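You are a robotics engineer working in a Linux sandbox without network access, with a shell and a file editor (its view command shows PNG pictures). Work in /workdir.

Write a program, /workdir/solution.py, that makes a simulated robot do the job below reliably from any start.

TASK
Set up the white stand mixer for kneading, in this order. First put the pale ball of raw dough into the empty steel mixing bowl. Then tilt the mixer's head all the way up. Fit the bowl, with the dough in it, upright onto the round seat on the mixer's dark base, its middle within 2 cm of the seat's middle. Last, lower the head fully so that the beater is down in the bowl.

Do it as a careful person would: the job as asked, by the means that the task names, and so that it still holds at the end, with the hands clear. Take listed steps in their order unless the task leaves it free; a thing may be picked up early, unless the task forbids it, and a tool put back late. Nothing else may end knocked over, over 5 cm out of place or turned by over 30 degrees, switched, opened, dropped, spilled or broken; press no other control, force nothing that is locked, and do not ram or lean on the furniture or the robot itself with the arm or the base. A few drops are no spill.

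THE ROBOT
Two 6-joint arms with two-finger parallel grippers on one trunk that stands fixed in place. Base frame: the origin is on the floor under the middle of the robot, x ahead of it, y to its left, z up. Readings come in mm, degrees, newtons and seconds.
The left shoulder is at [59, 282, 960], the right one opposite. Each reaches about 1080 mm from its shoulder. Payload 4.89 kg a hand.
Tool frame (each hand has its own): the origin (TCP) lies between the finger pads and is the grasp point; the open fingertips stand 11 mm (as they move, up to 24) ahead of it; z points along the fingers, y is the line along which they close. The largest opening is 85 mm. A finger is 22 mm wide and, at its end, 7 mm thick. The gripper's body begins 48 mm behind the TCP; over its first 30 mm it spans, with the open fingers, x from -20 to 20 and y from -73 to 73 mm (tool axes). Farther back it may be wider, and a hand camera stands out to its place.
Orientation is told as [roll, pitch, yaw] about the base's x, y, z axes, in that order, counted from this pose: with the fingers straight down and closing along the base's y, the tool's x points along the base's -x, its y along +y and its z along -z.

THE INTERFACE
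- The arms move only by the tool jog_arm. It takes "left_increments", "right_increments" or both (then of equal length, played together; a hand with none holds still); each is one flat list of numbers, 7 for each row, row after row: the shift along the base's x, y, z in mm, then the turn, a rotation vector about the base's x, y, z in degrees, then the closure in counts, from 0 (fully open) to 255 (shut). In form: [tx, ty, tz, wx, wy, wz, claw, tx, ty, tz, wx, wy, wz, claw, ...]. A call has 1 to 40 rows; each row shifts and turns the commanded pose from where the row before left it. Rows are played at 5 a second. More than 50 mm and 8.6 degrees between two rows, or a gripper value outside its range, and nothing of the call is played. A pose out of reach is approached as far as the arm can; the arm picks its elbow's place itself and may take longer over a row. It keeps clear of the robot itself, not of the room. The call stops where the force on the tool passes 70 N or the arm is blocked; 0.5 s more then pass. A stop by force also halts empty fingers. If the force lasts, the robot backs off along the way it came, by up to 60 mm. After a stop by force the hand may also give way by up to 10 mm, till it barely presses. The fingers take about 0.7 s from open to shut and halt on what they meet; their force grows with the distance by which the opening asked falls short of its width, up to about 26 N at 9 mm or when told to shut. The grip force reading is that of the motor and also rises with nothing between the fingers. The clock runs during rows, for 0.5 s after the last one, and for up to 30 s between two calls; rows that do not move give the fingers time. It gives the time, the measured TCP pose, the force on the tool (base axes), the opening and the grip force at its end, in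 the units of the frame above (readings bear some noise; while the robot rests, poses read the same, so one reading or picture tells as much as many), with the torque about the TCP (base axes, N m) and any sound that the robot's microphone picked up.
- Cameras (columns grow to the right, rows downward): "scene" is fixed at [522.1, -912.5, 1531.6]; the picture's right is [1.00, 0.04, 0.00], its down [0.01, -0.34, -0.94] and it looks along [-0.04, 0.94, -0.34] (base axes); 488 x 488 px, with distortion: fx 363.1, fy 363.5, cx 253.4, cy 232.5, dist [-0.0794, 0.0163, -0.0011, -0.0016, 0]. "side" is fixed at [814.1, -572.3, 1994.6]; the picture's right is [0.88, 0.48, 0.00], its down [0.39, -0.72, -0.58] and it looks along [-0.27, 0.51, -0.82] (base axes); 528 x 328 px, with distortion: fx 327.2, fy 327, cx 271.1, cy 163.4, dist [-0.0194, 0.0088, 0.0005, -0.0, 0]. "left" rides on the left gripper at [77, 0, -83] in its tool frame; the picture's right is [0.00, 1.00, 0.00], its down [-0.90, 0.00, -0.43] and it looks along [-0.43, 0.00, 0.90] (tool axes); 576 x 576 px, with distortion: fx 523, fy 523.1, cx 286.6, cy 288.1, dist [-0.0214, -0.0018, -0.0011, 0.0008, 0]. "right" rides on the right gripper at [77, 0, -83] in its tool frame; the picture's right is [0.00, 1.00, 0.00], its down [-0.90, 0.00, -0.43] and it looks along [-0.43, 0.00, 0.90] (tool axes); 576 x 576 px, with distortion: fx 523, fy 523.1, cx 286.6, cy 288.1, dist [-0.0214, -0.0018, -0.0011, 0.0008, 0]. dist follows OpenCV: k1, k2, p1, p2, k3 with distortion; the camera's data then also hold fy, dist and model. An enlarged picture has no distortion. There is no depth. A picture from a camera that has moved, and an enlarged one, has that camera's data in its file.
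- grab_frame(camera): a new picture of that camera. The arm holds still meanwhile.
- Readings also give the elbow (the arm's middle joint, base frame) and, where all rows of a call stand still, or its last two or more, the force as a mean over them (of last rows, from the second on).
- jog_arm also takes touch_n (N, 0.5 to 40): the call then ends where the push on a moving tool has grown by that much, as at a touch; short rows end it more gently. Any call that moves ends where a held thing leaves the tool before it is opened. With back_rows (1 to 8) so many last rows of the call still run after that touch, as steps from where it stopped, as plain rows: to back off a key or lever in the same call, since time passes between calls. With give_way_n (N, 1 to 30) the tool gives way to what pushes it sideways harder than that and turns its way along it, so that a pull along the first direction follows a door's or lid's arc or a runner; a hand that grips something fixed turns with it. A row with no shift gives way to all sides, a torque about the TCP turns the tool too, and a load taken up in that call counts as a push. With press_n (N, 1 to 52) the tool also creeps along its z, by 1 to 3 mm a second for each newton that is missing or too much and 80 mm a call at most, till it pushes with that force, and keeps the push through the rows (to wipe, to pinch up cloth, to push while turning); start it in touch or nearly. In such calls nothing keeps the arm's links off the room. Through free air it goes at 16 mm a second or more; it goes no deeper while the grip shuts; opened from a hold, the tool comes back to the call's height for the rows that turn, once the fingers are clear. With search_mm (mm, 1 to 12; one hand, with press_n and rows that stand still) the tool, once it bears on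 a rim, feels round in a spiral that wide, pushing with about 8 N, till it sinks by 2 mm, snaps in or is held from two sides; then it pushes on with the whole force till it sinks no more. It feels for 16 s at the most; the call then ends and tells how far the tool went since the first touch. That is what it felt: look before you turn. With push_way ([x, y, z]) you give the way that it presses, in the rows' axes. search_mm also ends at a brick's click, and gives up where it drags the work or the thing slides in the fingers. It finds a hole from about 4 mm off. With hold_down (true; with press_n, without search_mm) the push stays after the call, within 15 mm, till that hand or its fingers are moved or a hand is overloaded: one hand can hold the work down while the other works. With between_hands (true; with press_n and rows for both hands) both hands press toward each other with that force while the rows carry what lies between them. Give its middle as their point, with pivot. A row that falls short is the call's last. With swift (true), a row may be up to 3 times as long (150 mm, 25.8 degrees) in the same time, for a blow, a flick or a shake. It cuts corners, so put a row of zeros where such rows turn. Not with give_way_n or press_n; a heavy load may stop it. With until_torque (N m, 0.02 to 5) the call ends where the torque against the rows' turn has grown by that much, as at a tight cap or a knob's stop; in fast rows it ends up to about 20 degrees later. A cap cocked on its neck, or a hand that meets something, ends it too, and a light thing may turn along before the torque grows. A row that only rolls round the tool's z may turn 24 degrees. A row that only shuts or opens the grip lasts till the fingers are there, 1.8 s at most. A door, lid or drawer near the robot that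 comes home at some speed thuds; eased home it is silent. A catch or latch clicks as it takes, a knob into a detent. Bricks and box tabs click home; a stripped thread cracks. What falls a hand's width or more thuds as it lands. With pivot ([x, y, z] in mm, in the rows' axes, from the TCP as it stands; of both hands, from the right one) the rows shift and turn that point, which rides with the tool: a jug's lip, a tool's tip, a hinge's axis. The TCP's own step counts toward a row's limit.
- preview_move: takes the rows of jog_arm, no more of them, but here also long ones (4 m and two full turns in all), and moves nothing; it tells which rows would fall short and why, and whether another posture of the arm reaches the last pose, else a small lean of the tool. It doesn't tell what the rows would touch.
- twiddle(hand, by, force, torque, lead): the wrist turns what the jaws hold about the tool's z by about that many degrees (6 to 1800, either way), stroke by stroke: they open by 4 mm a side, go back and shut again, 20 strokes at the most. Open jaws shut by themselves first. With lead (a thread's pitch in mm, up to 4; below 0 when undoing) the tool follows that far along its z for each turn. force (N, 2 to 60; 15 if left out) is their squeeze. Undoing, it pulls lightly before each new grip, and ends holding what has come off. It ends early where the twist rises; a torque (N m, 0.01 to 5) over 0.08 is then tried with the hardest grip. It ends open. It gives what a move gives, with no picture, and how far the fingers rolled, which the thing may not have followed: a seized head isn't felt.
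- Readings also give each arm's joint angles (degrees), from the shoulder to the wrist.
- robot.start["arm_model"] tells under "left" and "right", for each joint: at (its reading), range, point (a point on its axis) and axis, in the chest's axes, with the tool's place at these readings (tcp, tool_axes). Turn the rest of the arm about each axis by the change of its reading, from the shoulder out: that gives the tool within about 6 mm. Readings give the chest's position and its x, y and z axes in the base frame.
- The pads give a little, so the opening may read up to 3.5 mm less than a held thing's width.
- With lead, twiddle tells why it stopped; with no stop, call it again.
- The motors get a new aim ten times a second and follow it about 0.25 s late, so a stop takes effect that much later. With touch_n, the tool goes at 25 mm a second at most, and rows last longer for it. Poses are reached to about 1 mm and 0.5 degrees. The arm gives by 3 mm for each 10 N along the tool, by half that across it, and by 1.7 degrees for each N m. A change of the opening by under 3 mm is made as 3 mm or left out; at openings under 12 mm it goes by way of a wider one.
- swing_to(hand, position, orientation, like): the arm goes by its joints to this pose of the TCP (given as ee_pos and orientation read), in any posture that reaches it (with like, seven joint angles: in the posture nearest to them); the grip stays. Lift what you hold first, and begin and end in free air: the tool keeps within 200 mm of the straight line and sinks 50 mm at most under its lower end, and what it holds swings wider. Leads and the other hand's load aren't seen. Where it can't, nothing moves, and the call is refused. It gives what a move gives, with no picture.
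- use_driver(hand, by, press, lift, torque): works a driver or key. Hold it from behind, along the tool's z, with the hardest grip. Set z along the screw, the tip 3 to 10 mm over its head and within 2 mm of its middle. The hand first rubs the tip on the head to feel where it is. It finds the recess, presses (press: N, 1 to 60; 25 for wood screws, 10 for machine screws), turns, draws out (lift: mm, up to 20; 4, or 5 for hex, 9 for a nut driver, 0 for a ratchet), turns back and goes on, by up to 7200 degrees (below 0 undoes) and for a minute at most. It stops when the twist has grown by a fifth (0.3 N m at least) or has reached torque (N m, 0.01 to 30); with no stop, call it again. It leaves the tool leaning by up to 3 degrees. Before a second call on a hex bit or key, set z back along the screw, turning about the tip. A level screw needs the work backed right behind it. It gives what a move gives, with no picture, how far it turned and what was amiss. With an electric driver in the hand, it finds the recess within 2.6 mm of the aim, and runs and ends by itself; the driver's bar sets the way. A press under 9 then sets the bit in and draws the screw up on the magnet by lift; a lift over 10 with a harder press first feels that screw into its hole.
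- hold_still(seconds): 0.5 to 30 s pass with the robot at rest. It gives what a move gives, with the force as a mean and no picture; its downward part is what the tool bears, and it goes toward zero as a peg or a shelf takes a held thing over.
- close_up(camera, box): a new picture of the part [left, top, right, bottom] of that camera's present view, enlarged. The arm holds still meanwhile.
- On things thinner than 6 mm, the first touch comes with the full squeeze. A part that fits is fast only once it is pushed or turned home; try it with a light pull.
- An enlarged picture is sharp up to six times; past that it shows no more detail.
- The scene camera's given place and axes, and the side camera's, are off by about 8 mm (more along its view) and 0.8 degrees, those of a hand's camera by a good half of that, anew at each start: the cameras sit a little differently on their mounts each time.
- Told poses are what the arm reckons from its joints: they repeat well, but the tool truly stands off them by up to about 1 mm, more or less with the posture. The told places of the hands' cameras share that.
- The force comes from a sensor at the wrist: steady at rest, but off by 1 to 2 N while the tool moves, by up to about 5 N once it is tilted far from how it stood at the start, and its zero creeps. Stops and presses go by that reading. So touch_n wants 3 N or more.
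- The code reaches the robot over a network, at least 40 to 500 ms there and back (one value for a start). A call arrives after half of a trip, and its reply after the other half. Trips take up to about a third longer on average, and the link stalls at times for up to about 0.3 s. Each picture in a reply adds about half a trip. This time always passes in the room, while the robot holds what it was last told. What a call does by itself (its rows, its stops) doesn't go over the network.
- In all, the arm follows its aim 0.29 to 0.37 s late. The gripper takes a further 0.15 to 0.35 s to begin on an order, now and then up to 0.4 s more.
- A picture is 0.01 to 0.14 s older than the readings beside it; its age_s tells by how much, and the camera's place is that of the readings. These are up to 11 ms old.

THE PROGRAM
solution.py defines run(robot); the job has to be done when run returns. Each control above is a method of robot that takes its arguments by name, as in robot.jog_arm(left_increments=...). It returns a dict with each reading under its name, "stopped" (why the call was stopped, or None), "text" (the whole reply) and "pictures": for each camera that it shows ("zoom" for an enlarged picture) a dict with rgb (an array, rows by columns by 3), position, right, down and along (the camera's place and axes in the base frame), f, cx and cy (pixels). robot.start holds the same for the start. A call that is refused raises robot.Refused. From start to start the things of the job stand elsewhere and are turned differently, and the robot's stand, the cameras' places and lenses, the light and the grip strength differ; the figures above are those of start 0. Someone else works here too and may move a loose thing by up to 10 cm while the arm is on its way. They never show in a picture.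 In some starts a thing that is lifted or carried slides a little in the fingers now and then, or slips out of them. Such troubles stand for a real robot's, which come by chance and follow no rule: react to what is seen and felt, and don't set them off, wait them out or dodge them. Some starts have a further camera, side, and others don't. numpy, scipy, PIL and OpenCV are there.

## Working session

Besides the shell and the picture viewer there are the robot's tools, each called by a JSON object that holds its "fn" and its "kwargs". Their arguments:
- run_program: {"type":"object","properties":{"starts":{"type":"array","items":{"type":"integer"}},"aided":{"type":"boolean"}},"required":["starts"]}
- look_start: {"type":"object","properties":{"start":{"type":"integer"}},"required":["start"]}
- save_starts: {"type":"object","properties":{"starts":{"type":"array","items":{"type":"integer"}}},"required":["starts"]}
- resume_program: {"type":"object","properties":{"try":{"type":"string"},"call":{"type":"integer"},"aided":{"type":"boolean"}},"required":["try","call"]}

Start 0 reads:
time: 0.0
left_ee_pos: [512.6, 282.0, 1229.5]
left_orientation: [0.0, 0.0, 0.0]
left_ft_force: [0.0, 0.0, 0.0]
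left_ft_torque: [0.0, 0.0, 0.0]
left_finger_gap: 85.2
left_grip_force: 0.1
left_joint angles: [0.5, -3.8, 0.0, 80.9, 77.1, 90.0, 0.5]
left_elbow: [32.1, 413.0, 1384.0]
right_ee_pos: [328.4, -206.5, 1505.1]
right_orientation: [0.0, -0.1, 0.0]
right_ft_force: [0.0, 0.0, 0.0]
right_ft_torque: [0.0, 0.0, 0.0]
right_finger_gap: 85.2
right_grip_force: 0.0
right_joint angles: [15.5, 12.5, 0.0, 5.8, 18.4, 90.0, 15.5]
right_elbow: [147.1, -389.1, 1375.1]
chest position: [-0.2, -0.0, 959.8]
chest axes: [[1.0, 0.0, 0.0], [0.0, 1.0, 0.0], [0.0, 0.0, 1.0]]
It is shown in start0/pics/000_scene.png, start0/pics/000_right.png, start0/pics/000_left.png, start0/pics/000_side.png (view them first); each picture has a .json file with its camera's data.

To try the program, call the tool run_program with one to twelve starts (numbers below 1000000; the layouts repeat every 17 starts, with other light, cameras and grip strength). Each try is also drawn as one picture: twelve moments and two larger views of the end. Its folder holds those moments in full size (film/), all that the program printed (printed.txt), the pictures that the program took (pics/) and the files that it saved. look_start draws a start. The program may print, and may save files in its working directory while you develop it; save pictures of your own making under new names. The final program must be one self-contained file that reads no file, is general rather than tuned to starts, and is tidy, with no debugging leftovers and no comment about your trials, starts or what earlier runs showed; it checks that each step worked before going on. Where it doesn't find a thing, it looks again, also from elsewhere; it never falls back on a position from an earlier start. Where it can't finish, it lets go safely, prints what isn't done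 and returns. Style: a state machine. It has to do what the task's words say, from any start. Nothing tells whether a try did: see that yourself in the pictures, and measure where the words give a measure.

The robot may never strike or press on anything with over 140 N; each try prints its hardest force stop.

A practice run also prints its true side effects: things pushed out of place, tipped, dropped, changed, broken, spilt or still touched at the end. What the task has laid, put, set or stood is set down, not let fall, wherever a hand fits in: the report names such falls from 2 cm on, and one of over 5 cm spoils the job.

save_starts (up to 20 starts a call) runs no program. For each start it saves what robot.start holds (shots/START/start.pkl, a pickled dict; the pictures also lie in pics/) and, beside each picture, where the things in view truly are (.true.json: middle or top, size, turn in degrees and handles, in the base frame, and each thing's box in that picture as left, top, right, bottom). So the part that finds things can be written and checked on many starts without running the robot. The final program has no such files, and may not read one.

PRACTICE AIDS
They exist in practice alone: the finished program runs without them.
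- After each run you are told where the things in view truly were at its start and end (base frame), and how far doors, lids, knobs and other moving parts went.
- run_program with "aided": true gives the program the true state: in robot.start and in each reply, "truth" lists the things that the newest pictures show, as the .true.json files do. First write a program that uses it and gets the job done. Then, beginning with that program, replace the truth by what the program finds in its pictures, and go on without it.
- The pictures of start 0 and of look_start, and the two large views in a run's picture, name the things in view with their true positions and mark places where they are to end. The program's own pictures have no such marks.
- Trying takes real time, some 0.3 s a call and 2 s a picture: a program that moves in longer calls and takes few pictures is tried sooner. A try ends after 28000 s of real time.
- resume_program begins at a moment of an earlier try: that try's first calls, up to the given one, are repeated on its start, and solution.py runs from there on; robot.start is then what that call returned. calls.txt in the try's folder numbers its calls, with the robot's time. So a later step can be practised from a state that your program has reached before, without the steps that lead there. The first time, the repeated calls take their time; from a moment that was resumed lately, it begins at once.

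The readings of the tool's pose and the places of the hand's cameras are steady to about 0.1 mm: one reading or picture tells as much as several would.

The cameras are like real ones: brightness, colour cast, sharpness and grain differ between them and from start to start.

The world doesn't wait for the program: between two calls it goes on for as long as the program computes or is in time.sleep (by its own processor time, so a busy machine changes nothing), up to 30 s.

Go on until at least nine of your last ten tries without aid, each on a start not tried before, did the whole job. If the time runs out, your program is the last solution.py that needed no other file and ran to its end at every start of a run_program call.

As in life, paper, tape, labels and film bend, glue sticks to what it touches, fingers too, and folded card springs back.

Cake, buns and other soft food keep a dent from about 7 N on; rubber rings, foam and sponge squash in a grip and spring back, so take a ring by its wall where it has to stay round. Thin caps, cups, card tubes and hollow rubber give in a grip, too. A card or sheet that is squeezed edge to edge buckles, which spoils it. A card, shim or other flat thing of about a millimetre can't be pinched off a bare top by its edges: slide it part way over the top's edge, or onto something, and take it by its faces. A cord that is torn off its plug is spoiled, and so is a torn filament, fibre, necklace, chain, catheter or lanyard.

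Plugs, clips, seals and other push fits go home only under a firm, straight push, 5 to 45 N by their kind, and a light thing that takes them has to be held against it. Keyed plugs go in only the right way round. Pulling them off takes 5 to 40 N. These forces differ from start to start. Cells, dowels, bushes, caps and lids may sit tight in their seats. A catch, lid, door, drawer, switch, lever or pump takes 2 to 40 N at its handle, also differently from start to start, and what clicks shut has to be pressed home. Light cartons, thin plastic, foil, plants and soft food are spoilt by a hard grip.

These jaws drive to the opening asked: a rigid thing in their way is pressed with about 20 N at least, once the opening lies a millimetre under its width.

```bash
cd /workdir; ls -laR . | head -50; cat start0/pics/*.json; nproc; python3 -c "import cv2, scipy, numpy; print(cv2.__version__, scipy.__version__, numpy.__version__)"
```

```text
.:
total 16
drwxr-xr-x  4 agent agent 4096 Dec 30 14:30 .
drwxr-xr-x 22 root  root  4096 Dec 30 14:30 ..
drwxr-xr-x  2 agent agent 4096 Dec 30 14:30 pics
drwxr-xr-x  3 agent agent 4096 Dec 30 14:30 start0

./pics:
total 8
drwxr-xr-x 2 agent agent 4096 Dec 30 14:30 .
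drwxr-xr-x 4 agent agent 4096 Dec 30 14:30 ..

./start0:
total 12
drwxr-xr-x 3 agent agent 4096 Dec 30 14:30 .
drwxr-xr-x 4 agent agent 4096 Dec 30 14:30 ..
drwxr-xr-x 2 agent agent 4096 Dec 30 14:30 pics

./start0/pics:
total 1440
drwxr-xr-x 2 agent agent   4096 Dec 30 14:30 .
drwxr-xr-x 3 agent agent   4096 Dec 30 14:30 ..
-rw-r--r-- 1 agent agent    271 Jan  1  1970 000_left.json
-rw-r--r-- 1 agent agent 417771 Jan  1  1970 000_left.png
-rw-r--r-- 1 agent agent    276 Jan  1  1970 000_right.json
-rw-r--r-- 1 agent agent 442608 Jan  1  1970 000_right.png
-rw-r--r-- 1 agent agent    275 Jan  1  1970 000_scene.json
-rw-r--r-- 1 agent agent 317316 Jan  1  1970 000_scene.png
-rw-r--r-- 1 agent agent    271 Jan  1  1970 000_side.json
-rw-r--r-- 1 agent agent 264794 Jan  1  1970 000_side.png
{"position": [435.4, 281.5, 1312.4], "right": [0.0003, 1.0, -0.0005], "down": [0.9025, 0.0, 0.4309], "along": [0.4309, -0.0005, -0.9025], "f": 523.0, "cx": 286.6, "cy": 288.1, "fy": 523.1, "dist": [-0.0214, -0.0018, -0.0011, 0.0008, 0], "model": "radial", "age_s": 0.035}{"position": [251.7, -206.6, 1588.6], "right": [0.0009, 1.0, -0.0001], "down": [0.9018, -0.0007, 0.4322], "along": [0.4322, -0.0006, -0.9018], "f": 523.0, "cx": 286.6, "cy": 288.1, "fy": 523.1, "dist": [-0.0214, -0.0018, -0.0011, 0.0008, 0], "model": "radial", "age_s": 0.038}{"position": [522.1, -912.5, 1531.6], "right": [0.9992, 0.0405, 0.0], "down": [0.0136, -0.3358, -0.9418], "along": [-0.0381, 0.9411, -0.3361], "f": 363.1, "cx": 253.4, "cy": 232.5, "fy": 363.5, "dist": [-0.0794, 0.0163, -0.0011, -0.0016, 0], "model": "radial", "age_s": 0.03}{"position": [814.1, -572.3, 1994.6], "right": [0.8795, 0.4759, 0.0], "down": [0.3892, -0.7192, -0.5756], "along": [-0.274, 0.5062, -0.8177], "f": 327.2, "cx": 271.1, "cy": 163.4,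 "fy": 327.0, "dist": [-0.0194, 0.0088, 0.0005, -0.0, 0], "model": "radial", "age_s": 0.028}2
4.12.0 1.16.1 2.3.5
```

View /workdir/start0/pics/000_scene.png

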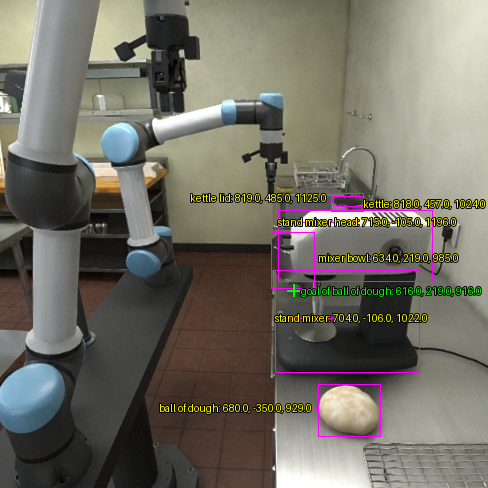

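View /workdir/start0/pics/000_right.png

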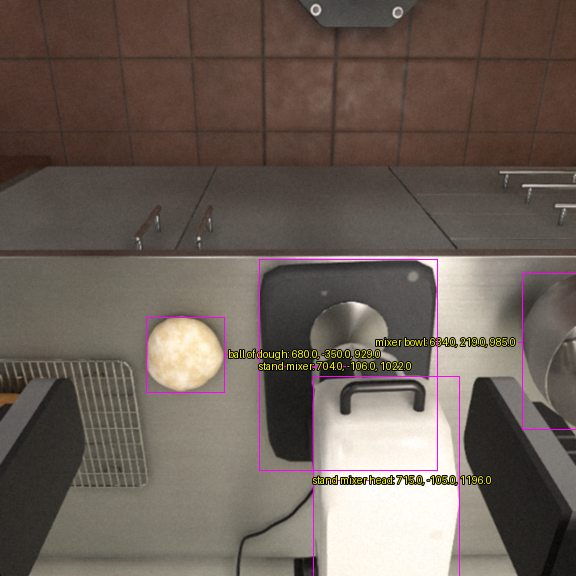

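View /workdir/start0/pics/000_left.png

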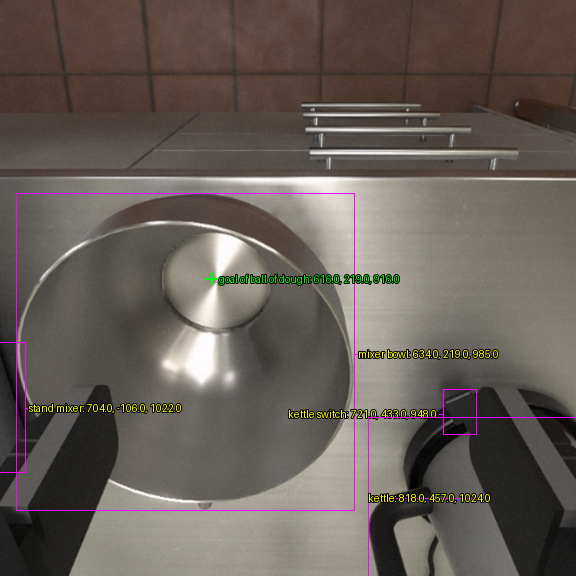

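View /workdir/start0/pics/000_side.png

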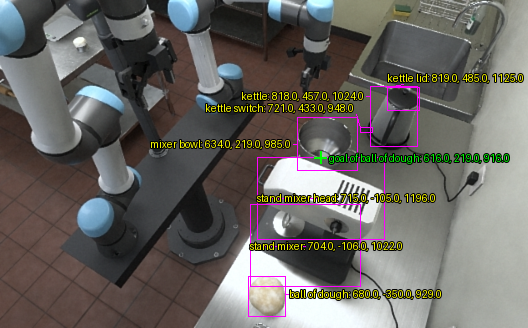

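{"fn": "save_starts", "kwargs": {"starts": [0,1,2,3,4,5,6,7,8,9,10,11,12,13,14,15,16]}}

```text
shots/0: start.pkl, pics/000_scene.true.json, pics/000_right.true.json, pics/000_left.true.json, pics/000_side.true.json
shots/1: start.pkl, pics/000_scene.true.json, pics/000_right.true.json, pics/000_left.true.json, pics/000_side.true.json
shots/2: start.pkl, pics/000_scene.true.json, pics/000_right.true.json, pics/000_left.true.json, pics/000_side.true.json
shots/3: start.pkl, pics/000_scene.true.json, pics/000_right.true.json, pics/000_left.true.json, pics/000_side.true.json
shots/4: start.pkl, pics/000_scene.true.json, pics/000_right.true.json, pics/000_left.true.json, pics/000_side.true.json
shots/5: start.pkl, pics/000_scene.true.json, pics/000_right.true.json, pics/000_left.true.json, pics/000_side.true.json
shots/6: start.pkl, pics/000_scene.true.json, pics/000_right.true.json, pics/000_left.true.json, pics/000_side.true.json
shots/7: start.pkl, pics/000_scene.true.json, pics/000_right.true.json, pics/000_left.true.json, pics/000_side.true.json
shots/8: start.pkl, pics/000_scene.true.json, pics/000_right.true.json, pics/000_left.true.json, pics/000_side.true.json
shots/9: start.pkl, pics/000_scene.true.json, pics/000_right.true.json, pics/000_left.true.json, pics/000_side.true.json
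shots/10: start.pkl, pics/000_scene.true.json, pics/000_right.true.json, pics/000_left.true.json, pics/000_side.true.json
shots/11: start.pkl, pics/000_scene.true.json, pics/000_right.true.json, pics/000_left.true.json, pics/000_side.true.json
shots/12: start.pkl, pics/000_scene.true.json, pics/000_right.true.json, pics/000_left.true.json, pics/000_side.true.json
shots/13: start.pkl, pics/000_scene.true.json, pics/000_right.true.json, pics/000_left.true.json, pics/000_side.true.json
shots/14: start.pkl, pics/000_scene.true.json, pics/000_right.true.json, pics/000_left.true.json, pics/000_side.true.json
shots/15: start.pkl, pics/000_scene.true.json, pics/000_right.true.json, pics/000_left.true.json, pics/000_side.true.json
shots/16: start.pkl, pics/000_scene.true.json, pics/000_right.true.json, pics/000_left.true.json, pics/000_side.true.json
```

```bash
cd /workdir; ls shots/0 shots/0/pics; cat shots/0/pics/000_scene.true.json; echo; python3 -c "
import pickle
d=pickle.load(open('shots/0/start.pkl','rb'))
for k,v in d.items():
    if k=='pictures':
        for c,p in v.items(): print(c,{a:(b if a!='rgb' else b.shape) for a,b in p.items()})
    else: print(k,repr(v))
"
```

```text
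shots/0:
pics
start.pkl

shots/0/pics:
000_left.json
000_left.png
000_left.true.json
000_right.json
000_right.png
000_right.true.json
000_scene.json
000_scene.png
000_scene.true.json
000_side.json
000_side.png
000_side.true.json
{"time_s": 0.0, "things": [{"name": "ball of dough", "centre": [680.0, -350.0, 929.0], "corners": [[684.0, -291.0, 924.0], [618.0, -349.0, 923.0], [695.0, -406.0, 924.0], [741.0, -358.0, 924.0]], "top_z": 958.0, "box": [318, 384, 380, 436]}, {"name": "mixer bowl", "top": [616.0, 219.0, 916.0], "size": [66.0, 66.0], "yaw": 0.0}, {"name": "stand mixer head", "centre": [715.0, -105.0, 1196.0], "handles": [[538.0, -112.0, 1198.0]], "moves": "turns", "axis": [-0.04, 1.0, 0.0], "pivot": [839.0, -101.0, 1142.0], "now": -0.0, "shut_open": [0.0, 50.0], "box": [278, 210, 432, 281]}, {"name": "mixer bowl", "centre": [634.0, 219.0, 985.0], "size": [237.0, 200.0, 150.0], "yaw": 0.0, "tilt": 0, "foot_top_z": [910.0, 1060.0], "handles": [[746.0, 219.0, 1010.0]], "box": [271, 232, 314, 288]}, {"name": "stand mixer", "centre": [704.0, -106.0, 1022.0], "size": [254.0, 350.0, 224.0], "yaw": -88.0, "tilt": 0, "foot_top_z": [910.0, 1134.0], "box": [275, 270, 419, 372]}, {"name": "kettle switch", "centre": [721.0, 433.0, 948.0], "handles": [[717.0, 430.0, 952.0]], "moves": "turns", "axis": [0.5, -0.87, 0.0], "pivot": [755.0, 452.0, 948.0], "now": 0.0, "shut_open": [0.0, 14.0]}, {"name": "kettle lid", "centre": [819.0, 485.0, 1125.0], "handles": [[818.0, 501.0, 1148.0]], "moves": "turns", "axis": [1.0, 0.0, 0.0], "pivot": [818.0, 426.0, 1125.0], "now": -0.0, "shut_open": [0.0, 82.0], "box": [333, 193, 363, 206]}, {"name": "kettle", "centre": [818.0, 457.0, 1024.0], "size": [219.0, 156.0, 196.0], "yaw": -90.0, "tilt": 0, "foot_top_z": [926.0, 1122.0], "handles": [[818.0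, 363.0, 1039.0]], "box": [331, 196, 363, 211]}]}
stopped None
text 'time: 0.0\nleft_ee_pos: [512.6, 282.0, 1229.5]\nleft_orientation: [0.0, 0.0, 0.0]\nleft_ft_force: [0.0, 0.0, 0.0]\nleft_ft_torque: [0.0, 0.0, 0.0]\nleft_finger_gap: 85.2\nleft_grip_force: 0.1\nleft_joint angles: [0.5, -3.8, 0.0, 80.9, 77.1, 90.0, 0.5]\nleft_elbow: [32.1, 413.0, 1384.0]\nright_ee_pos: [328.4, -206.5, 1505.1]\nright_orientation: [0.0, -0.1, 0.0]\nright_ft_force: [0.0, 0.0, 0.0]\nright_ft_torque: [0.0, 0.0, 0.0]\nright_finger_gap: 85.2\nright_grip_force: 0.0\nright_joint angles: [15.5, 12.5, 0.0, 5.8, 18.4, 90.0, 15.5]\nright_elbow: [147.1, -389.1, 1375.1]\nchest position: [-0.2, -0.0, 959.8]\nchest axes: [[1.0, 0.0, 0.0], [0.0, 1.0, 0.0], [0.0, 0.0, 1.0]]'
time 0.0
left_ee_pos [512.6, 282.0, 1229.5]
left_orientation [0.0, 0.0, 0.0]
left_ft_force [0.0, 0.0, 0.0]
left_ft_torque [0.0, 0.0, 0.0]
left_finger_gap 85.2
left_grip_force 0.1
left_joint angles [0.5, -3.8, 0.0, 80.9, 77.1, 90.0, 0.5]
left_elbow [32.1, 413.0, 1384.0]
right_ee_pos [328.4, -206.5, 1505.1]
right_orientation [0.0, -0.1, 0.0]
right_ft_force [0.0, 0.0, 0.0]
right_ft_torque [0.0, 0.0, 0.0]
right_finger_gap 85.2
right_grip_force 0.0
right_joint angles [15.5, 12.5, 0.0, 5.8, 18.4, 90.0, 15.5]
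right_elbow [147.1, -389.1, 1375.1]
chest position [-0.2, -0.0, 959.8]
chest axes [[1.0, 0.0, 0.0], [0.0, 1.0, 0.0], [0.0, 0.0, 1.0]]
scene {'position': array([ 522.1, -912.5, 1531.6]), 'right': array([0.9992, 0.0405, 0.    ]), 'down': array([ 0.0136, -0.3358, -0.9418]), 'along': array([-0.0381,  0.9411, -0.3361]), 'f': 363.1, 'cx': 253.4, 'cy': 232.5, 'fy': 363.5, 'dist': array([-0.0794,  0.0163, -0.0011, -0.0016,  0.    ]), 'model': 'radial', 'age_s': 0.03, 'rgb': (488, 488, 3)}
right {'position': array([ 251.7, -206.6, 1588.6]), 'right': array([ 9.e-04,  1.e+00, -1.e-04]), 'down': array([ 9.018e-01, -7.000e-04,  4.322e-01]), 'along': array([ 4.322e-01, -6.000e-04, -9.018e-01]), 'f': 523.0, 'cx': 286.6, 'cy': 288.1, 'fy': 523.1, 'dist': array([-0.0214, -0.0018, -0.0011,  0.0008,  0.    ]), 'model': 'radial', 'age_s': 0.038, 'rgb': (576, 576, 3)}
left {'position': array([ 435.4,  281.5, 1312.4]), 'right': array([ 3.e-04,  1.e+00, -5.e-04]), 'down': array([0.9025, 0.    , 0.4309]), 'along': array([ 4.309e-01, -5.000e-04, -9.025e-01]), 'f': 523.0, 'cx': 286.6, 'cy': 288.1, 'fy': 523.1, 'dist': array([-0.0214, -0.0018, -0.0011,  0.0008,  0.    ]), 'model': 'radial', 'age_s': 0.035, 'rgb': (576, 576, 3)}
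side {'position': array([ 814.1, -572.3, 1994.6]), 'right': array([0.8795, 0.4759, 0.    ]), 'down': array([ 0.3892, -0.7192, -0.5756]), 'along': array([-0.274 ,  0.5062, -0.8177]), 'f': 327.2, 'cx': 271.1, 'cy': 163.4, 'fy': 327.0, 'dist': array([-0.0194,  0.0088,  0.0005, -0.    ,  0.    ]), 'model': 'radial', 'age_s': 0.028, 'rgb': (328, 528, 3)}
arm_model {'left': {'at': [0.52, -3.8, 0.0, 80.91, 77.11, 90.0, 0.51], 'range': [[-170.0, 170.0], [-95.0, 112.0], [0.0, 0.0], [2.0, 164.0], [-66.0, 273.0], [-170.0, 170.0], [-175.0, 175.0]], 'point': [[60.0, 420.0, 0.0], [58.8, 282.0, 0.0], [58.8, 282.0, 0.0], [31.8, 413.3, 424.1], [413.9, 409.8, 511.5], [412.8, 282.8, 511.5], [512.8, 281.9, 411.5]], 'axis': [[0.0, 0.0, -1.0], [0.009, 1.0, 0.0], [0.0, 0.0, 0.0], [0.009, 1.0, 0.0], [-0.009, -1.0, 0.0], [1.0, -0.009, -0.0002], [0.0002, 0.0001, 1.0]], 'slides': [False, False, False, False, False, False, False], 'tcp': [512.7, 281.9, 269.4], 'tool_axes': [[-1.0, 0.0001, 0.0002], [0.0001, 1.0, -0.0001], [-0.0002, -0.0001, -1.0]]}, 'right': {'at': [15.5, 12.53, 0.0, 5.77, 18.38, 90.01, 15.54], 'range': [[-170.0, 170.0], [-95.0, 112.0], [0.0, 0.0], [2.0, 164.0], [-66.0, 273.0], [-170.0, 170.0], [-175.0, 175.0]], 'point': [[60.0, -420.0, 0.0], [23.1, -287.0, 0.0], [23.1, -287.0, 0.0], [147.0, -388.6, 414.9], [265.6, -355.7, 787.0], [231.7, -233.3, 787.0], [328.2, -206.6, 687.2]], 'axis': [[0.0, 0.0, 1.0], [-0.2672, 0.9636, 0.0], [0.0, 0.0, 0.0], [-0.2672, 0.9636, 0.0], [0.2672, -0.9636, 0.0], [-0.9636, -0.2672, -0.0014], [0.0014, 0.0003, -1.0]], 'slides': [False, False, False, False, False, False, False], 'tcp': [328.4, -206.6, 545.1], 'tool_axes': [[-1.0, 0.0007, -0.0014], [0.0007, 1.0, 0.0003], [0.0014, 0.0003, -1.0]]}}
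```

```bash
cd /workdir; mkdir -p dev; cat > dev/lay.py <<'E'
import json,pickle,glob,numpy as np
for s in range(17):
    d=pickle.load(open(f'shots/{s}/start.pkl','rb'))
    print('=====',s,list(d['pictures']),'L',d['left_ee_pos'],d['left_orientation'],'R',d['right_ee_pos'],d['right_orientation'],'chest',d['chest position'], 'scene',d['pictures']['scene']['position'], d['pictures']['scene']['along'])
    seen={}
    for f in glob.glob(f'shots/{s}/pics/*.true.json'):
        for t in json.load(open(f))['things']:
            t.pop('box',None);t.pop('corners',None)
            seen[(t['name'],'top' in t)]=t
    for k,t in sorted(seen.items()):
        n=t.pop('name')
        print('  ',n,json.dumps(t).replace('"','').replace('.0,',',').replace('.0]',']'))
E
python3 dev/lay.py
```

```text
===== 0 ['scene', 'right', 'left', 'side'] L [512.6, 282.0, 1229.5] [0.0, 0.0, 0.0] R [328.4, -206.5, 1505.1] [0.0, -0.1, 0.0] chest [-0.2, -0.0, 959.8] scene [ 522.1 -912.5 1531.6] [-0.0381  0.9411 -0.3361]
   ball of dough {centre: [680, -350, 929], top_z: 958.0}
   kettle {centre: [818, 457, 1024], size: [219, 156, 196], yaw: -90, tilt: 0, foot_top_z: [926, 1122], handles: [[818, 363, 1039]]}
   kettle lid {centre: [819, 485, 1125], handles: [[818, 501, 1148]], moves: turns, axis: [1, 0, 0], pivot: [818, 426, 1125], now: -0, shut_open: [0, 82]}
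   kettle switch {centre: [721, 433, 948], handles: [[717, 430, 952]], moves: turns, axis: [0.5, -0.87, 0], pivot: [755, 452, 948], now: 0, shut_open: [0, 14]}
   mixer bowl {centre: [634, 219, 985], size: [237, 200, 150], yaw: 0, tilt: 0, foot_top_z: [910, 1060], handles: [[746, 219, 1010]]}
   mixer bowl {top: [616, 219, 916], size: [66, 66], yaw: 0.0}
   stand mixer {centre: [704, -106, 1022], size: [254, 350, 224], yaw: -88, tilt: 0, foot_top_z: [910, 1134]}
   stand mixer head {centre: [715, -105, 1196], handles: [[538, -112, 1198]], moves: turns, axis: [-0.04, 1, 0], pivot: [839, -101, 1142], now: -0, shut_open: [0, 50]}
===== 1 ['scene', 'right', 'left', 'side'] L [512.9, 281.9, 1229.1] [0.0, 0.0, -0.1] R [319.5, -219.2, 1504.9] [0.1, 0.0, 0.2] chest [0.1, 0.1, 960.1] scene [  93.  -709.6 1648.8] [ 0.6531  0.6262 -0.4258]
   ball of dough {centre: [680, -450, 929], top_z: 958.0}
   kettle {centre: [818, 357, 1024], size: [219, 156, 196], yaw: -90, tilt: 0, foot_top_z: [926, 1122], handles: [[818, 263, 1039]]}
   kettle base {centre: [818, 388, 921], size: [179, 179, 23], yaw: -90, tilt: 0, foot_top_z: [910, 933]}
   kettle lid {centre: [819, 385, 1125], handles: [[818, 401, 1148]], moves: turns, axis: [1, 0, 0], pivot: [818, 326, 1125], now: -0, shut_open: [0, 82]}
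   kettle switch {centre: [721, 333, 948], handles: [[717, 330, 952]], moves: turns, axis: [0.5, -0.87, 0], pivot: [755, 352, 948], now: 0, shut_open: [0, 14]}
   mixer bowl {centre: [643, 58, 985], size: [237, 200, 150], yaw: 0, tilt: 0, foot_top_z: [910, 1060], handles: [[755, 58, 1010]]}
   mixer bowl {top: [625, 58, 916], size: [66, 66], yaw: 0.0}
   stand mixer {centre: [949, -190, 1022], size: [254, 350, 224], yaw: -2, tilt: 0, foot_top_z: [910, 1134]}
   stand mixer head {centre: [949, -179, 1196], handles: [[943, -356, 1198]], moves: turns, axis: [-1, 0.04, 0], pivot: [954, -55, 1142], now: -0, shut_open: [0, 50]}
===== 2 ['scene', 'right', 'left', 'side'] L [512.8, 282.0, 1229.4] [0.0, 0.0, 0.0] R [513.2, -282.1, 1229.3] [0.0, 0.0, 0.0] chest [-0.1, -0.0, 959.9] scene [ 707.8 -880.  1638.4] [ 0.0197  0.8952 -0.4452]
   ball of dough {centre: [680, -350, 929], top_z: 958.0}
   kettle {centre: [818, 457, 1024], size: [219, 156, 196], yaw: -90, tilt: 0, foot_top_z: [926, 1122], handles: [[818, 363, 1039]]}
   kettle lid {centre: [819, 485, 1125], handles: [[818, 501, 1148]], moves: turns, axis: [1, 0, 0], pivot: [818, 426, 1125], now: -0, shut_open: [0, 82]}
   kettle switch {centre: [721, 433, 948], handles: [[717, 430, 952]], moves: turns, axis: [0.5, -0.87, 0], pivot: [755, 452, 948], now: 0, shut_open: [0, 14]}
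   mixer bowl {centre: [696, 161, 985], size: [237, 200, 150], yaw: 0, tilt: 0, foot_top_z: [910, 1060], handles: [[808, 161, 1010]]}
   mixer bowl {top: [678, 161, 916], size: [66, 66], yaw: 0.0}
   stand mixer {centre: [913, -201, 1022], size: [254, 350, 224], yaw: -180, tilt: 0, foot_top_z: [910, 1134]}
   stand mixer head {centre: [913, -212, 1196], handles: [[912, -35, 1198]], moves: turns, axis: [1, 0.01, 0], pivot: [914, -336, 1142], now: -0, shut_open: [0, 50]}
   stand mixer speed dial {centre: [841, -287, 1198], handles: [[842, -287, 1198]], moves: turns, axis: [1, 0.01, 0], pivot: [852, -286, 1198], now: 0, shut_open: [0, 120]}
===== 3 ['scene', 'right', 'left', 'side'] L [512.7, 282.0, 1229.5] [0.0, 0.0, 0.0] R [513.0, -282.2, 1229.3] [0.0, 0.0, 0.0] chest [0.1, -0.1, 960.0] scene [ 740.6 -968.5 1524.5] [-0.0201  0.945  -0.3264]
   ball of dough {centre: [680, -400, 929], top_z: 958.0}
   kettle {centre: [818, 407, 1024], size: [219, 156, 196], yaw: -90, tilt: 0, foot_top_z: [926, 1122], handles: [[818, 313, 1039]]}
   kettle lid {centre: [819, 435, 1125], handles: [[818, 451, 1148]], moves: turns, axis: [1, 0, 0], pivot: [818, 376, 1125], now: -0, shut_open: [0, 82]}
   kettle switch {centre: [721, 383, 948], handles: [[717, 380, 952]], moves: turns, axis: [0.5, -0.87, 0], pivot: [755, 402, 948], now: 0, shut_open: [0, 14]}
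   mixer bowl {centre: [776, 143, 985], size: [237, 200, 150], yaw: 0, tilt: 0, foot_top_z: [910, 1060], handles: [[888, 143, 1010]]}
   mixer bowl {top: [758, 143, 916], size: [66, 66], yaw: 0.0}
   stand mixer {centre: [939, -179, 1022], size: [254, 350, 224], yaw: -175, tilt: 0, foot_top_z: [910, 1134]}
   stand mixer head {centre: [940, -190, 1196], handles: [[923, -14, 1198]], moves: turns, axis: [1, 0.09, 0], pivot: [952, -313, 1142], now: -0, shut_open: [0, 50]}
   stand mixer speed dial {centre: [875, -271, 1198], handles: [[876, -270, 1198]], moves: turns, axis: [1, 0.09, 0], pivot: [886, -269, 1198], now: 0, shut_open: [0, 120]}
===== 4 ['scene', 'right', 'left', 'side'] L [512.5, 281.8, 1228.9] [0.0, 0.1, 0.0] R [511.9, -282.5, 1229.6] [-0.1, 0.1, 0.1] chest [-0.2, -0.0, 960.0] scene [ 671.6 1570.4 1747.6] [-0.0284 -0.9524 -0.3035]
   ball of dough {centre: [680, -350, 929], top_z: 958.0}
   kettle {centre: [818, 457, 1024], size: [219, 156, 196], yaw: -90, tilt: 0, foot_top_z: [926, 1122], handles: [[818, 363, 1039]]}
   kettle lid {centre: [819, 485, 1125], handles: [[818, 501, 1148]], moves: turns, axis: [1, 0, 0], pivot: [818, 426, 1125], now: -0, shut_open: [0, 82]}
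   kettle switch {centre: [721, 433, 948], handles: [[717, 430, 952]], moves: turns, axis: [0.5, -0.87, 0], pivot: [755, 452, 948], now: 0, shut_open: [0, 14]}
   mixer bowl {centre: [688, 195, 985], size: [237, 200, 150], yaw: 0, tilt: 0, foot_top_z: [910, 1060], handles: [[800, 195, 1010]]}
   mixer bowl {top: [670, 195, 916], size: [66, 66], yaw: 0.0}
   stand mixer {centre: [726, -92, 1022], size: [254, 350, 224], yaw: -105, tilt: 0, foot_top_z: [910, 1134]}
   stand mixer beater {centre: [659, -74, 1041], moves: turns, axis: [0, 0, 1], pivot: [659, -73, 1098], now: 0, shut_open: [0, 180]}
   stand mixer head {centre: [736, -95, 1196], handles: [[566, -48, 1198]], moves: turns, axis: [0.27, 0.96, 0], pivot: [856, -128, 1142], now: -0, shut_open: [0, 50]}
   stand mixer speed dial {centre: [789, -185, 1198], handles: [[789, -183, 1198]], moves: turns, axis: [0.27, 0.96, 0], pivot: [792, -174, 1198], now: 0, shut_open: [0, 120]}
===== 5 ['scene', 'right', 'left', 'side'] L [512.3, 282.0, 1230.3] [0.0, 0.0, -0.1] R [512.8, -282.3, 1228.9] [0.0, 0.0, 0.0] chest [-0.0, -0.0, 960.1] scene [ 726.2 1162.8 1641.3] [-0.0186 -0.9553 -0.2951]
   ball of dough {centre: [680, -450, 929], top_z: 958.0}
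   kettle {centre: [818, 357, 1024], size: [219, 156, 196], yaw: -90, tilt: 0, foot_top_z: [926, 1122], handles: [[818, 263, 1039]]}
   kettle base {centre: [818, 388, 921], size: [179, 179, 23], yaw: -90, tilt: 0, foot_top_z: [910, 933]}
   kettle lid {centre: [819, 385, 1125], handles: [[818, 401, 1148]], moves: turns, axis: [1, 0, 0], pivot: [818, 326, 1125], now: -0, shut_open: [0, 82]}
   kettle switch {centre: [721, 333, 948], handles: [[717, 330, 952]], moves: turns, axis: [0.5, -0.87, 0], pivot: [755, 352, 948], now: 0, shut_open: [0, 14]}
   mixer bowl {centre: [649, 76, 985], size: [237, 200, 150], yaw: 0, tilt: 0, foot_top_z: [910, 1060], handles: [[761, 76, 1010]]}
   mixer bowl {top: [631, 76, 916], size: [66, 66], yaw: 0.0}
   stand mixer {centre: [916, -117, 1022], size: [254, 350, 224], yaw: 178, tilt: 0, foot_top_z: [910, 1134]}
   stand mixer head {centre: [916, -128, 1196], handles: [[923, 49, 1198]], moves: turns, axis: [1, -0.04, 0], pivot: [910, -252, 1142], now: -0, shut_open: [0, 50]}
   stand mixer speed dial {centre: [840, -199, 1198], handles: [[841, -199, 1198]], moves: turns, axis: [1, -0.04, 0], pivot: [851, -199, 1198], now: 0, shut_open: [0, 120]}
===== 6 ['scene', 'right', 'left', 'side'] L [512.1, 282.2, 1229.8] [0.0, 0.0, 0.0] R [512.6, -282.0, 1229.4] [0.0, 0.0, 0.0] chest [0.0, -0.0, 960.1] scene [  938.3 -1208.6  1695.5] [-0.1411  0.9188 -0.3687]
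   ball of dough {centre: [680, -350, 929], top_z: 958.0}
   kettle {centre: [818, 457, 1024], size: [219, 156, 196], yaw: -90, tilt: 0, foot_top_z: [926, 1122], handles: [[818, 363, 1039]]}
   kettle lid {centre: [819, 485, 1125], handles: [[818, 501, 1148]], moves: turns, axis: [1, 0, 0], pivot: [818, 426, 1125], now: -0, shut_open: [0, 82]}
   kettle switch {centre: [721, 433, 948], handles: [[717, 430, 952]], moves: turns, axis: [0.5, -0.87, 0], pivot: [755, 452, 948], now: 0, shut_open: [0, 14]}
   mixer bowl {centre: [660, 235, 985], size: [237, 200, 150], yaw: 0, tilt: 0, foot_top_z: [910, 1060], handles: [[772, 235, 1010]]}
   mixer bowl {top: [642, 235, 916], size: [66, 66], yaw: 0.0}
   stand mixer {centre: [891, -67, 1022], size: [254, 350, 224], yaw: -111, tilt: 0, foot_top_z: [910, 1134]}
   stand mixer beater {centre: [826, -42, 1041], moves: turns, axis: [0, 0, 1], pivot: [826, -41, 1098], now: -0, shut_open: [0, 180]}
   stand mixer head {centre: [901, -71, 1196], handles: [[736, -6, 1198]], moves: turns, axis: [0.36, 0.93, 0], pivot: [1017, -116, 1142], now: -0, shut_open: [0, 50]}
   stand mixer speed dial {centre: [944, -166, 1198], handles: [[944, -164, 1198]], moves: turns, axis: [0.36, 0.93, 0], pivot: [948, -155, 1198], now: 0, shut_open: [0, 120]}
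===== 7 ['scene', 'right', 'left', 'side'] L [512.3, 281.5, 1229.8] [0.0, 0.0, -0.1] R [512.9, -282.0, 1229.7] [0.0, 0.0, 0.0] chest [0.1, -0.0, 959.8] scene [ 848.5 1191.6 1707.3] [-0.1237 -0.9217 -0.3676]
   ball of dough {centre: [730, -350, 929], top_z: 958.0}
   kettle lid {centre: [869, 485, 1125], handles: [[868, 501, 1148]], moves: turns, axis: [1, 0, 0], pivot: [868, 426, 1125], now: -0, shut_open: [0, 82]}
   kettle switch {centre: [771, 433, 948], handles: [[767, 430, 952]], moves: turns, axis: [0.5, -0.87, 0], pivot: [805, 452, 948], now: 0, shut_open: [0, 14]}
   mixer bowl {centre: [715, 235, 985], size: [237, 200, 150], yaw: 0, tilt: 0, foot_top_z: [910, 1060], handles: [[827, 235, 1010]]}
   mixer bowl {top: [697, 235, 916], size: [66, 66], yaw: 0.0}
   stand mixer {centre: [815, -75, 1022], size: [254, 350, 224], yaw: -78, tilt: 0, foot_top_z: [910, 1134]}
   stand mixer beater {centre: [747, -89, 1041], moves: turns, axis: [0, 0, 1], pivot: [746, -89, 1098], now: 0, shut_open: [0, 180]}
   stand mixer head {centre: [826, -73, 1196], handles: [[652, -109, 1198]], moves: turns, axis: [-0.2, 0.98, 0], pivot: [947, -48, 1142], now: -0, shut_open: [0, 50]}
   stand mixer speed dial {centre: [913, -129, 1198], handles: [[913, -128, 1198]], moves: turns, axis: [-0.2, 0.98, 0], pivot: [911, -118, 1198], now: 0, shut_open: [0, 120]}
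===== 8 ['scene', 'right', 'left', 'side'] L [311.2, 232.1, 1505.0] [0.0, 0.0, 0.1] R [511.7, -281.5, 1229.9] [0.0, -0.1, -0.1] chest [0.1, -0.1, 960.1] scene [ 933.3  868.3 1568.8] [-0.2807 -0.9027 -0.3262]
   ball of dough {centre: [680, -350, 929], top_z: 958.0}
   mixer bowl {centre: [644, 204, 985], size: [237, 200, 150], yaw: 0, tilt: 0, foot_top_z: [910, 1060], handles: [[756, 204, 1010]]}
   mixer bowl {top: [626, 204, 916], size: [66, 66], yaw: 0.0}
   stand mixer {centre: [958, 20, 1022], size: [254, 350, 224], yaw: -172, tilt: 0, foot_top_z: [910, 1134]}
   stand mixer head {centre: [960, 9, 1196], handles: [[935, 184, 1198]], moves: turns, axis: [0.99, 0.14, 0], pivot: [977, -114, 1142], now: -0, shut_open: [0, 50]}
   stand mixer speed dial {centre: [898, -74, 1198], handles: [[899, -74, 1198]], moves: turns, axis: [0.99, 0.14, 0], pivot: [909, -73, 1198], now: 0, shut_open: [0, 120]}
===== 9 ['scene', 'right', 'left', 'side'] L [513.6, 282.1, 1229.1] [0.0, 0.0, 0.0] R [323.5, -214.2, 1505.1] [0.0, 0.0, 0.0] chest [0.0, 0.0, 960.0] scene [  183.9 -1178.6  1771. ] [ 0.339   0.838  -0.4276]
   ball of dough {centre: [680, -450, 929], top_z: 958.0}
   kettle {centre: [818, 357, 1024], size: [219, 156, 196], yaw: -90, tilt: 0, foot_top_z: [926, 1122], handles: [[818, 263, 1039]]}
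   kettle base {centre: [818, 388, 921], size: [179, 179, 23], yaw: -90, tilt: 0, foot_top_z: [910, 933]}
   kettle lid {centre: [819, 385, 1125], handles: [[818, 401, 1148]], moves: turns, axis: [1, 0, 0], pivot: [818, 326, 1125], now: -0, shut_open: [0, 82]}
   kettle switch {centre: [721, 333, 948], handles: [[717, 330, 952]], moves: turns, axis: [0.5, -0.87, 0], pivot: [755, 352, 948], now: 0, shut_open: [0, 14]}
   mixer bowl {centre: [761, 125, 985], size: [237, 200, 150], yaw: 0, tilt: 0, foot_top_z: [910, 1060], handles: [[873, 125, 1010]]}
   stand mixer {centre: [817, -201, 1022], size: [254, 350, 224], yaw: -116, tilt: 0, foot_top_z: [910, 1134]}
   stand mixer head {centre: [827, -206, 1196], handles: [[668, -128, 1198]], moves: turns, axis: [0.44, 0.9, 0], pivot: [938, -261, 1142], now: -0, shut_open: [0, 50]}
===== 10 ['scene', 'right', 'left', 'side'] L [512.4, 281.7, 1229.3] [0.0, 0.1, 0.0] R [512.4, -281.7, 1229.3] [0.0, 0.0, 0.0] chest [0.0, 0.2, 960.0] scene [ 745.5 -928.4 1621.9] [-0.043   0.9014 -0.4308]
   ball of dough {centre: [680, -400, 929], top_z: 958.0}
   kettle {centre: [818, 407, 1024], size: [219, 156, 196], yaw: -90, tilt: 0, foot_top_z: [926, 1122], handles: [[818, 313, 1039]]}
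   kettle lid {centre: [819, 435, 1125], handles: [[818, 451, 1148]], moves: turns, axis: [1, 0, 0], pivot: [818, 376, 1125], now: -0, shut_open: [0, 82]}
   kettle switch {centre: [721, 383, 948], handles: [[717, 380, 952]], moves: turns, axis: [0.5, -0.87, 0], pivot: [755, 402, 948], now: 0, shut_open: [0, 14]}
   mixer bowl {centre: [644, 170, 985], size: [237, 200, 150], yaw: 0, tilt: 0, foot_top_z: [910, 1060], handles: [[756, 170, 1010]]}
   mixer bowl {top: [626, 170, 916], size: [66, 66], yaw: 0.0}
   stand mixer {centre: [937, -112, 1022], size: [254, 350, 224], yaw: -87, tilt: 0, foot_top_z: [910, 1134]}
   stand mixer beater {centre: [867, -116, 1041], moves: turns, axis: [0, 0, 1], pivot: [867, -116, 1098], now: 0, shut_open: [0, 180]}
   stand mixer head {centre: [948, -111, 1196], handles: [[771, -121, 1198]], moves: turns, axis: [-0.05, 1, 0], pivot: [1072, -105, 1142], now: -0, shut_open: [0, 50]}
===== 11 ['scene', 'right', 'left', 'side'] L [512.9, 282.2, 1229.4] [0.0, 0.0, 0.0] R [512.6, -281.3, 1229.3] [0.1, 0.1, 0.0] chest [0.0, -0.1, 959.9] scene [ 844.  1190.8 1683.7] [-0.1628 -0.9221 -0.351 ]
   ball of dough {centre: [680, -350, 929], top_z: 958.0}
   kettle {centre: [818, 457, 1024], size: [219, 156, 196], yaw: -90, tilt: 0, foot_top_z: [926, 1122], handles: [[818, 363, 1039]]}
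   kettle lid {centre: [819, 485, 1125], handles: [[818, 501, 1148]], moves: turns, axis: [1, 0, 0], pivot: [818, 426, 1125], now: -0, shut_open: [0, 82]}
   kettle switch {centre: [721, 433, 948], handles: [[717, 430, 952]], moves: turns, axis: [0.5, -0.87, 0], pivot: [755, 452, 948], now: 0, shut_open: [0, 14]}
   mixer bowl {centre: [679, 234, 985], size: [237, 200, 150], yaw: 0, tilt: 0, foot_top_z: [910, 1060], handles: [[791, 234, 1010]]}
   mixer bowl {top: [661, 234, 916], size: [66, 66], yaw: 0.0}
   stand mixer {centre: [741, -60, 1022], size: [254, 350, 224], yaw: -75, tilt: 0, foot_top_z: [910, 1134]}
   stand mixer beater {centre: [674, -79, 1041], moves: turns, axis: [0, 0, 1], pivot: [674, -78, 1098], now: 0, shut_open: [0, 180]}
   stand mixer head {centre: [751, -57, 1196], handles: [[581, -104, 1198]], moves: turns, axis: [-0.26, 0.96, 0], pivot: [871, -24, 1142], now: -0, shut_open: [0, 50]}
   stand mixer speed dial {centre: [842, -108, 1198], handles: [[842, -106, 1198]], moves: turns, axis: [-0.26, 0.96, 0], pivot: [839, -97, 1198], now: 0, shut_open: [0, 120]}
===== 12 ['scene', 'right', 'left', 'side'] L [512.9, 282.0, 1229.2] [0.0, 0.0, 0.0] R [512.5, -282.1, 1229.4] [0.0, 0.0, 0.0] chest [-0.1, 0.2, 960.1] scene [ 599.7 -953.6 1455.6] [ 0.17    0.9483 -0.2682]
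   ball of dough {centre: [730, -400, 929], top_z: 958.0}
   kettle {centre: [868, 407, 1024], size: [219, 156, 196], yaw: -90, tilt: 0, foot_top_z: [926, 1122], handles: [[868, 313, 1039]]}
   kettle lid {centre: [869, 435, 1125], handles: [[868, 451, 1148]], moves: turns, axis: [1, 0, 0], pivot: [868, 376, 1125], now: -0, shut_open: [0, 82]}
   kettle switch {centre: [771, 383, 948], handles: [[767, 380, 952]], moves: turns, axis: [0.5, -0.87, 0], pivot: [805, 402, 948], now: 0, shut_open: [0, 14]}
   mixer bowl {centre: [747, 161, 985], size: [237, 200, 150], yaw: 0, tilt: 0, foot_top_z: [910, 1060], handles: [[859, 161, 1010]]}
   stand mixer {centre: [982, -97, 1022], size: [254, 350, 224], yaw: -93, tilt: 0, foot_top_z: [910, 1134]}
   stand mixer head {centre: [993, -97, 1196], handles: [[816, -89, 1198]], moves: turns, axis: [0.05, 1, 0], pivot: [1117, -104, 1142], now: -0, shut_open: [0, 50]}
===== 13 ['scene', 'right', 'left', 'side'] L [512.8, 282.0, 1229.7] [0.0, 0.0, 0.0] R [274.5, -274.3, 1504.7] [0.1, 0.1, 0.1] chest [0.1, 0.0, 960.0] scene [ 941.3 -938.  1599.3] [-0.3153  0.8628 -0.3953]
   ball of dough {centre: [680, -450, 929], top_z: 958.0}
   kettle {centre: [818, 357, 1024], size: [219, 156, 196], yaw: -90, tilt: 0, foot_top_z: [926, 1122], handles: [[818, 263, 1039]]}
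   kettle base {centre: [818, 388, 921], size: [179, 179, 23], yaw: -90, tilt: 0, foot_top_z: [910, 933]}
   kettle lid {centre: [819, 385, 1125], handles: [[818, 401, 1148]], moves: turns, axis: [1, 0, 0], pivot: [818, 326, 1125], now: -0, shut_open: [0, 82]}
   kettle switch {centre: [721, 333, 948], handles: [[717, 330, 952]], moves: turns, axis: [0.5, -0.87, 0], pivot: [755, 352, 948], now: 0, shut_open: [0, 14]}
   mixer bowl {centre: [722, 111, 985], size: [237, 200, 150], yaw: 0, tilt: 0, foot_top_z: [910, 1060], handles: [[834, 111, 1010]]}
   mixer bowl {top: [704, 111, 916], size: [66, 66], yaw: 0.0}
   stand mixer {centre: [923, -277, 1022], size: [254, 350, 224], yaw: -11, tilt: 0, foot_top_z: [910, 1134]}
   stand mixer head {centre: [925, -266, 1196], handles: [[891, -440, 1198]], moves: turns, axis: [-0.98, 0.19, 0], pivot: [949, -145, 1142], now: -0, shut_open: [0, 50]}
===== 14 ['scene', 'right', 'left', 'side'] L [512.8, 281.9, 1229.4] [0.0, 0.0, 0.0] R [512.7, -281.9, 1229.6] [0.0, 0.0, 0.0] chest [-0.1, 0.1, 959.9] scene [ 838.2 1176.3 1695.6] [-0.204  -0.9107 -0.3592]
   ball of dough {centre: [680, -350, 929], top_z: 958.0}
   kettle {centre: [818, 457, 1024], size: [219, 156, 196], yaw: -90, tilt: 0, foot_top_z: [926, 1122], handles: [[818, 363, 1039]]}
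   kettle lid {centre: [819, 485, 1125], handles: [[818, 501, 1148]], moves: turns, axis: [1, 0, 0], pivot: [818, 426, 1125], now: -0, shut_open: [0, 82]}
   kettle switch {centre: [721, 433, 948], handles: [[717, 430, 952]], moves: turns, axis: [0.5, -0.87, 0], pivot: [755, 452, 948], now: 0, shut_open: [0, 14]}
   mixer bowl {centre: [651, 223, 985], size: [237, 200, 150], yaw: 0, tilt: 0, foot_top_z: [910, 1060], handles: [[763, 223, 1010]]}
   mixer bowl {top: [633, 223, 916], size: [66, 66], yaw: 0.0}
   stand mixer {centre: [683, -62, 1022], size: [254, 350, 224], yaw: -90, tilt: 0, foot_top_z: [910, 1134]}
   stand mixer beater {centre: [613, -62, 1041], moves: turns, axis: [0, 0, 1], pivot: [613, -62, 1098], now: 0, shut_open: [0, 180]}
   stand mixer head {centre: [694, -62, 1196], handles: [[517, -63, 1198]], moves: turns, axis: [0, 1, 0], pivot: [818, -62, 1142], now: -0, shut_open: [0, 50]}
   stand mixer speed dial {centre: [768, -134, 1198], handles: [[768, -133, 1198]], moves: turns, axis: [0, 1, 0], pivot: [768, -123, 1198], now: 0, shut_open: [0, 120]}
===== 15 ['scene', 'right', 'left', 'side'] L [512.6, 282.1, 1229.7] [0.0, 0.0, 0.0] R [512.9, -282.0, 1229.8] [0.1, -0.2, 0.0] chest [0.0, -0.0, 960.0] scene [  244.5 -1195.6  1477. ] [ 0.3889  0.9001 -0.1966]
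   ball of dough {centre: [730, -400, 929], top_z: 958.0}
   kettle {centre: [868, 407, 1024], size: [219, 156, 196], yaw: -90, tilt: 0, foot_top_z: [926, 1122], handles: [[868, 313, 1039]]}
   kettle lid {centre: [869, 435, 1125], handles: [[868, 451, 1148]], moves: turns, axis: [1, 0, 0], pivot: [868, 376, 1125], now: -0, shut_open: [0, 82]}
   kettle switch {centre: [771, 383, 948], handles: [[767, 380, 952]], moves: turns, axis: [0.5, -0.87, 0], pivot: [805, 402, 948], now: 0, shut_open: [0, 14]}
   mixer bowl {centre: [830, 83, 985], size: [237, 200, 150], yaw: 0, tilt: 0, foot_top_z: [910, 1060], handles: [[942, 83, 1010]]}
   stand mixer {centre: [937, -174, 1022], size: [254, 350, 224], yaw: -92, tilt: 0, foot_top_z: [910, 1135]}
   stand mixer beater {centre: [867, -172, 1041], moves: turns, axis: [0, 0, 1], pivot: [867, -172, 1098], now: -0, shut_open: [0, 180]}
   stand mixer head {centre: [947, -174, 1196], handles: [[771, -169, 1198]], moves: turns, axis: [0.03, 1, 0], pivot: [1072, -178, 1143], now: -0, shut_open: [0, 50]}
===== 16 ['scene', 'right', 'left', 'side'] L [513.0, 282.2, 1230.1] [0.0, -0.1, 0.0] R [513.6, -282.2, 1229.4] [0.1, -0.1, -0.1] chest [-0.0, -0.0, 959.9] scene [ 590.9 1556.1 1737.4] [ 0.0377 -0.9556 -0.2923]
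   ball of dough {centre: [680, -400, 929], top_z: 958.0}
   kettle {centre: [818, 407, 1024], size: [219, 156, 196], yaw: -90, tilt: 0, foot_top_z: [926, 1122], handles: [[818, 313, 1039]]}
   kettle lid {centre: [819, 435, 1125], handles: [[818, 451, 1148]], moves: turns, axis: [1, 0, 0], pivot: [818, 376, 1125], now: -0, shut_open: [0, 82]}
   kettle switch {centre: [721, 383, 948], handles: [[717, 380, 952]], moves: turns, axis: [0.5, -0.87, 0], pivot: [755, 402, 948], now: 0, shut_open: [0, 14]}
   mixer bowl {centre: [773, 153, 985], size: [237, 200, 150], yaw: 0, tilt: 0, foot_top_z: [910, 1060], handles: [[885, 153, 1010]]}
   mixer bowl {top: [755, 153, 916], size: [66, 66], yaw: 0.0}
   stand mixer {centre: [770, -104, 1022], size: [254, 350, 224], yaw: -94, tilt: 0, foot_top_z: [910, 1134]}
   stand mixer beater {centre: [700, -99, 1041], moves: turns, axis: [0, 0, 1], pivot: [700, -99, 1098], now: 0, shut_open: [0, 180]}
   stand mixer head {centre: [781, -105, 1196], handles: [[604, -93, 1198]], moves: turns, axis: [0.07, 1, 0], pivot: [905, -113, 1142], now: -0, shut_open: [0, 50]}
```

```bash
cd /workdir; cat > dev/mont.py <<'E'
import cv2,numpy as np,sys,pickle
def mont(ims,cols,size=None):
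    size=size or (max(i.shape[1] for i in ims),max(i.shape[0] for i in ims))
    rows=(len(ims)+cols-1)//cols
    M=np.zeros((rows*size[1],cols*size[0],3),np.uint8)
    for k,im in enumerate(ims):
        s=min(size[0]/im.shape[1],size[1]/im.shape[0])
        r=cv2.resize(im,(int(im.shape[1]*s),int(im.shape[0]*s)),interpolation=cv2.INTER_AREA if s<1 else cv2.INTER_CUBIC)
        M[(k//cols)*size[1]:(k//cols)*size[1]+r.shape[0],(k%cols)*size[0]:(k%cols)*size[0]+r.shape[1]]=r
    return M
if __name__=='__main__':
  for cam in ['scene','left','right']:
    ims=[]
    for s in range(17):
        d=pickle.load(open(f'shots/{s}/start.pkl','rb'))
        im=d['pictures'][cam]['rgb'][:,:,::-1].copy()
        cv2.putText(im,str(s),(5,30),0,1,(0,255,255),2)
        ims.append(im)
    cv2.imwrite(f'dev/m_{cam}.png',mont(ims,5,(400,400)))
E
python3 dev/mont.py
```

```text
(no output)
```

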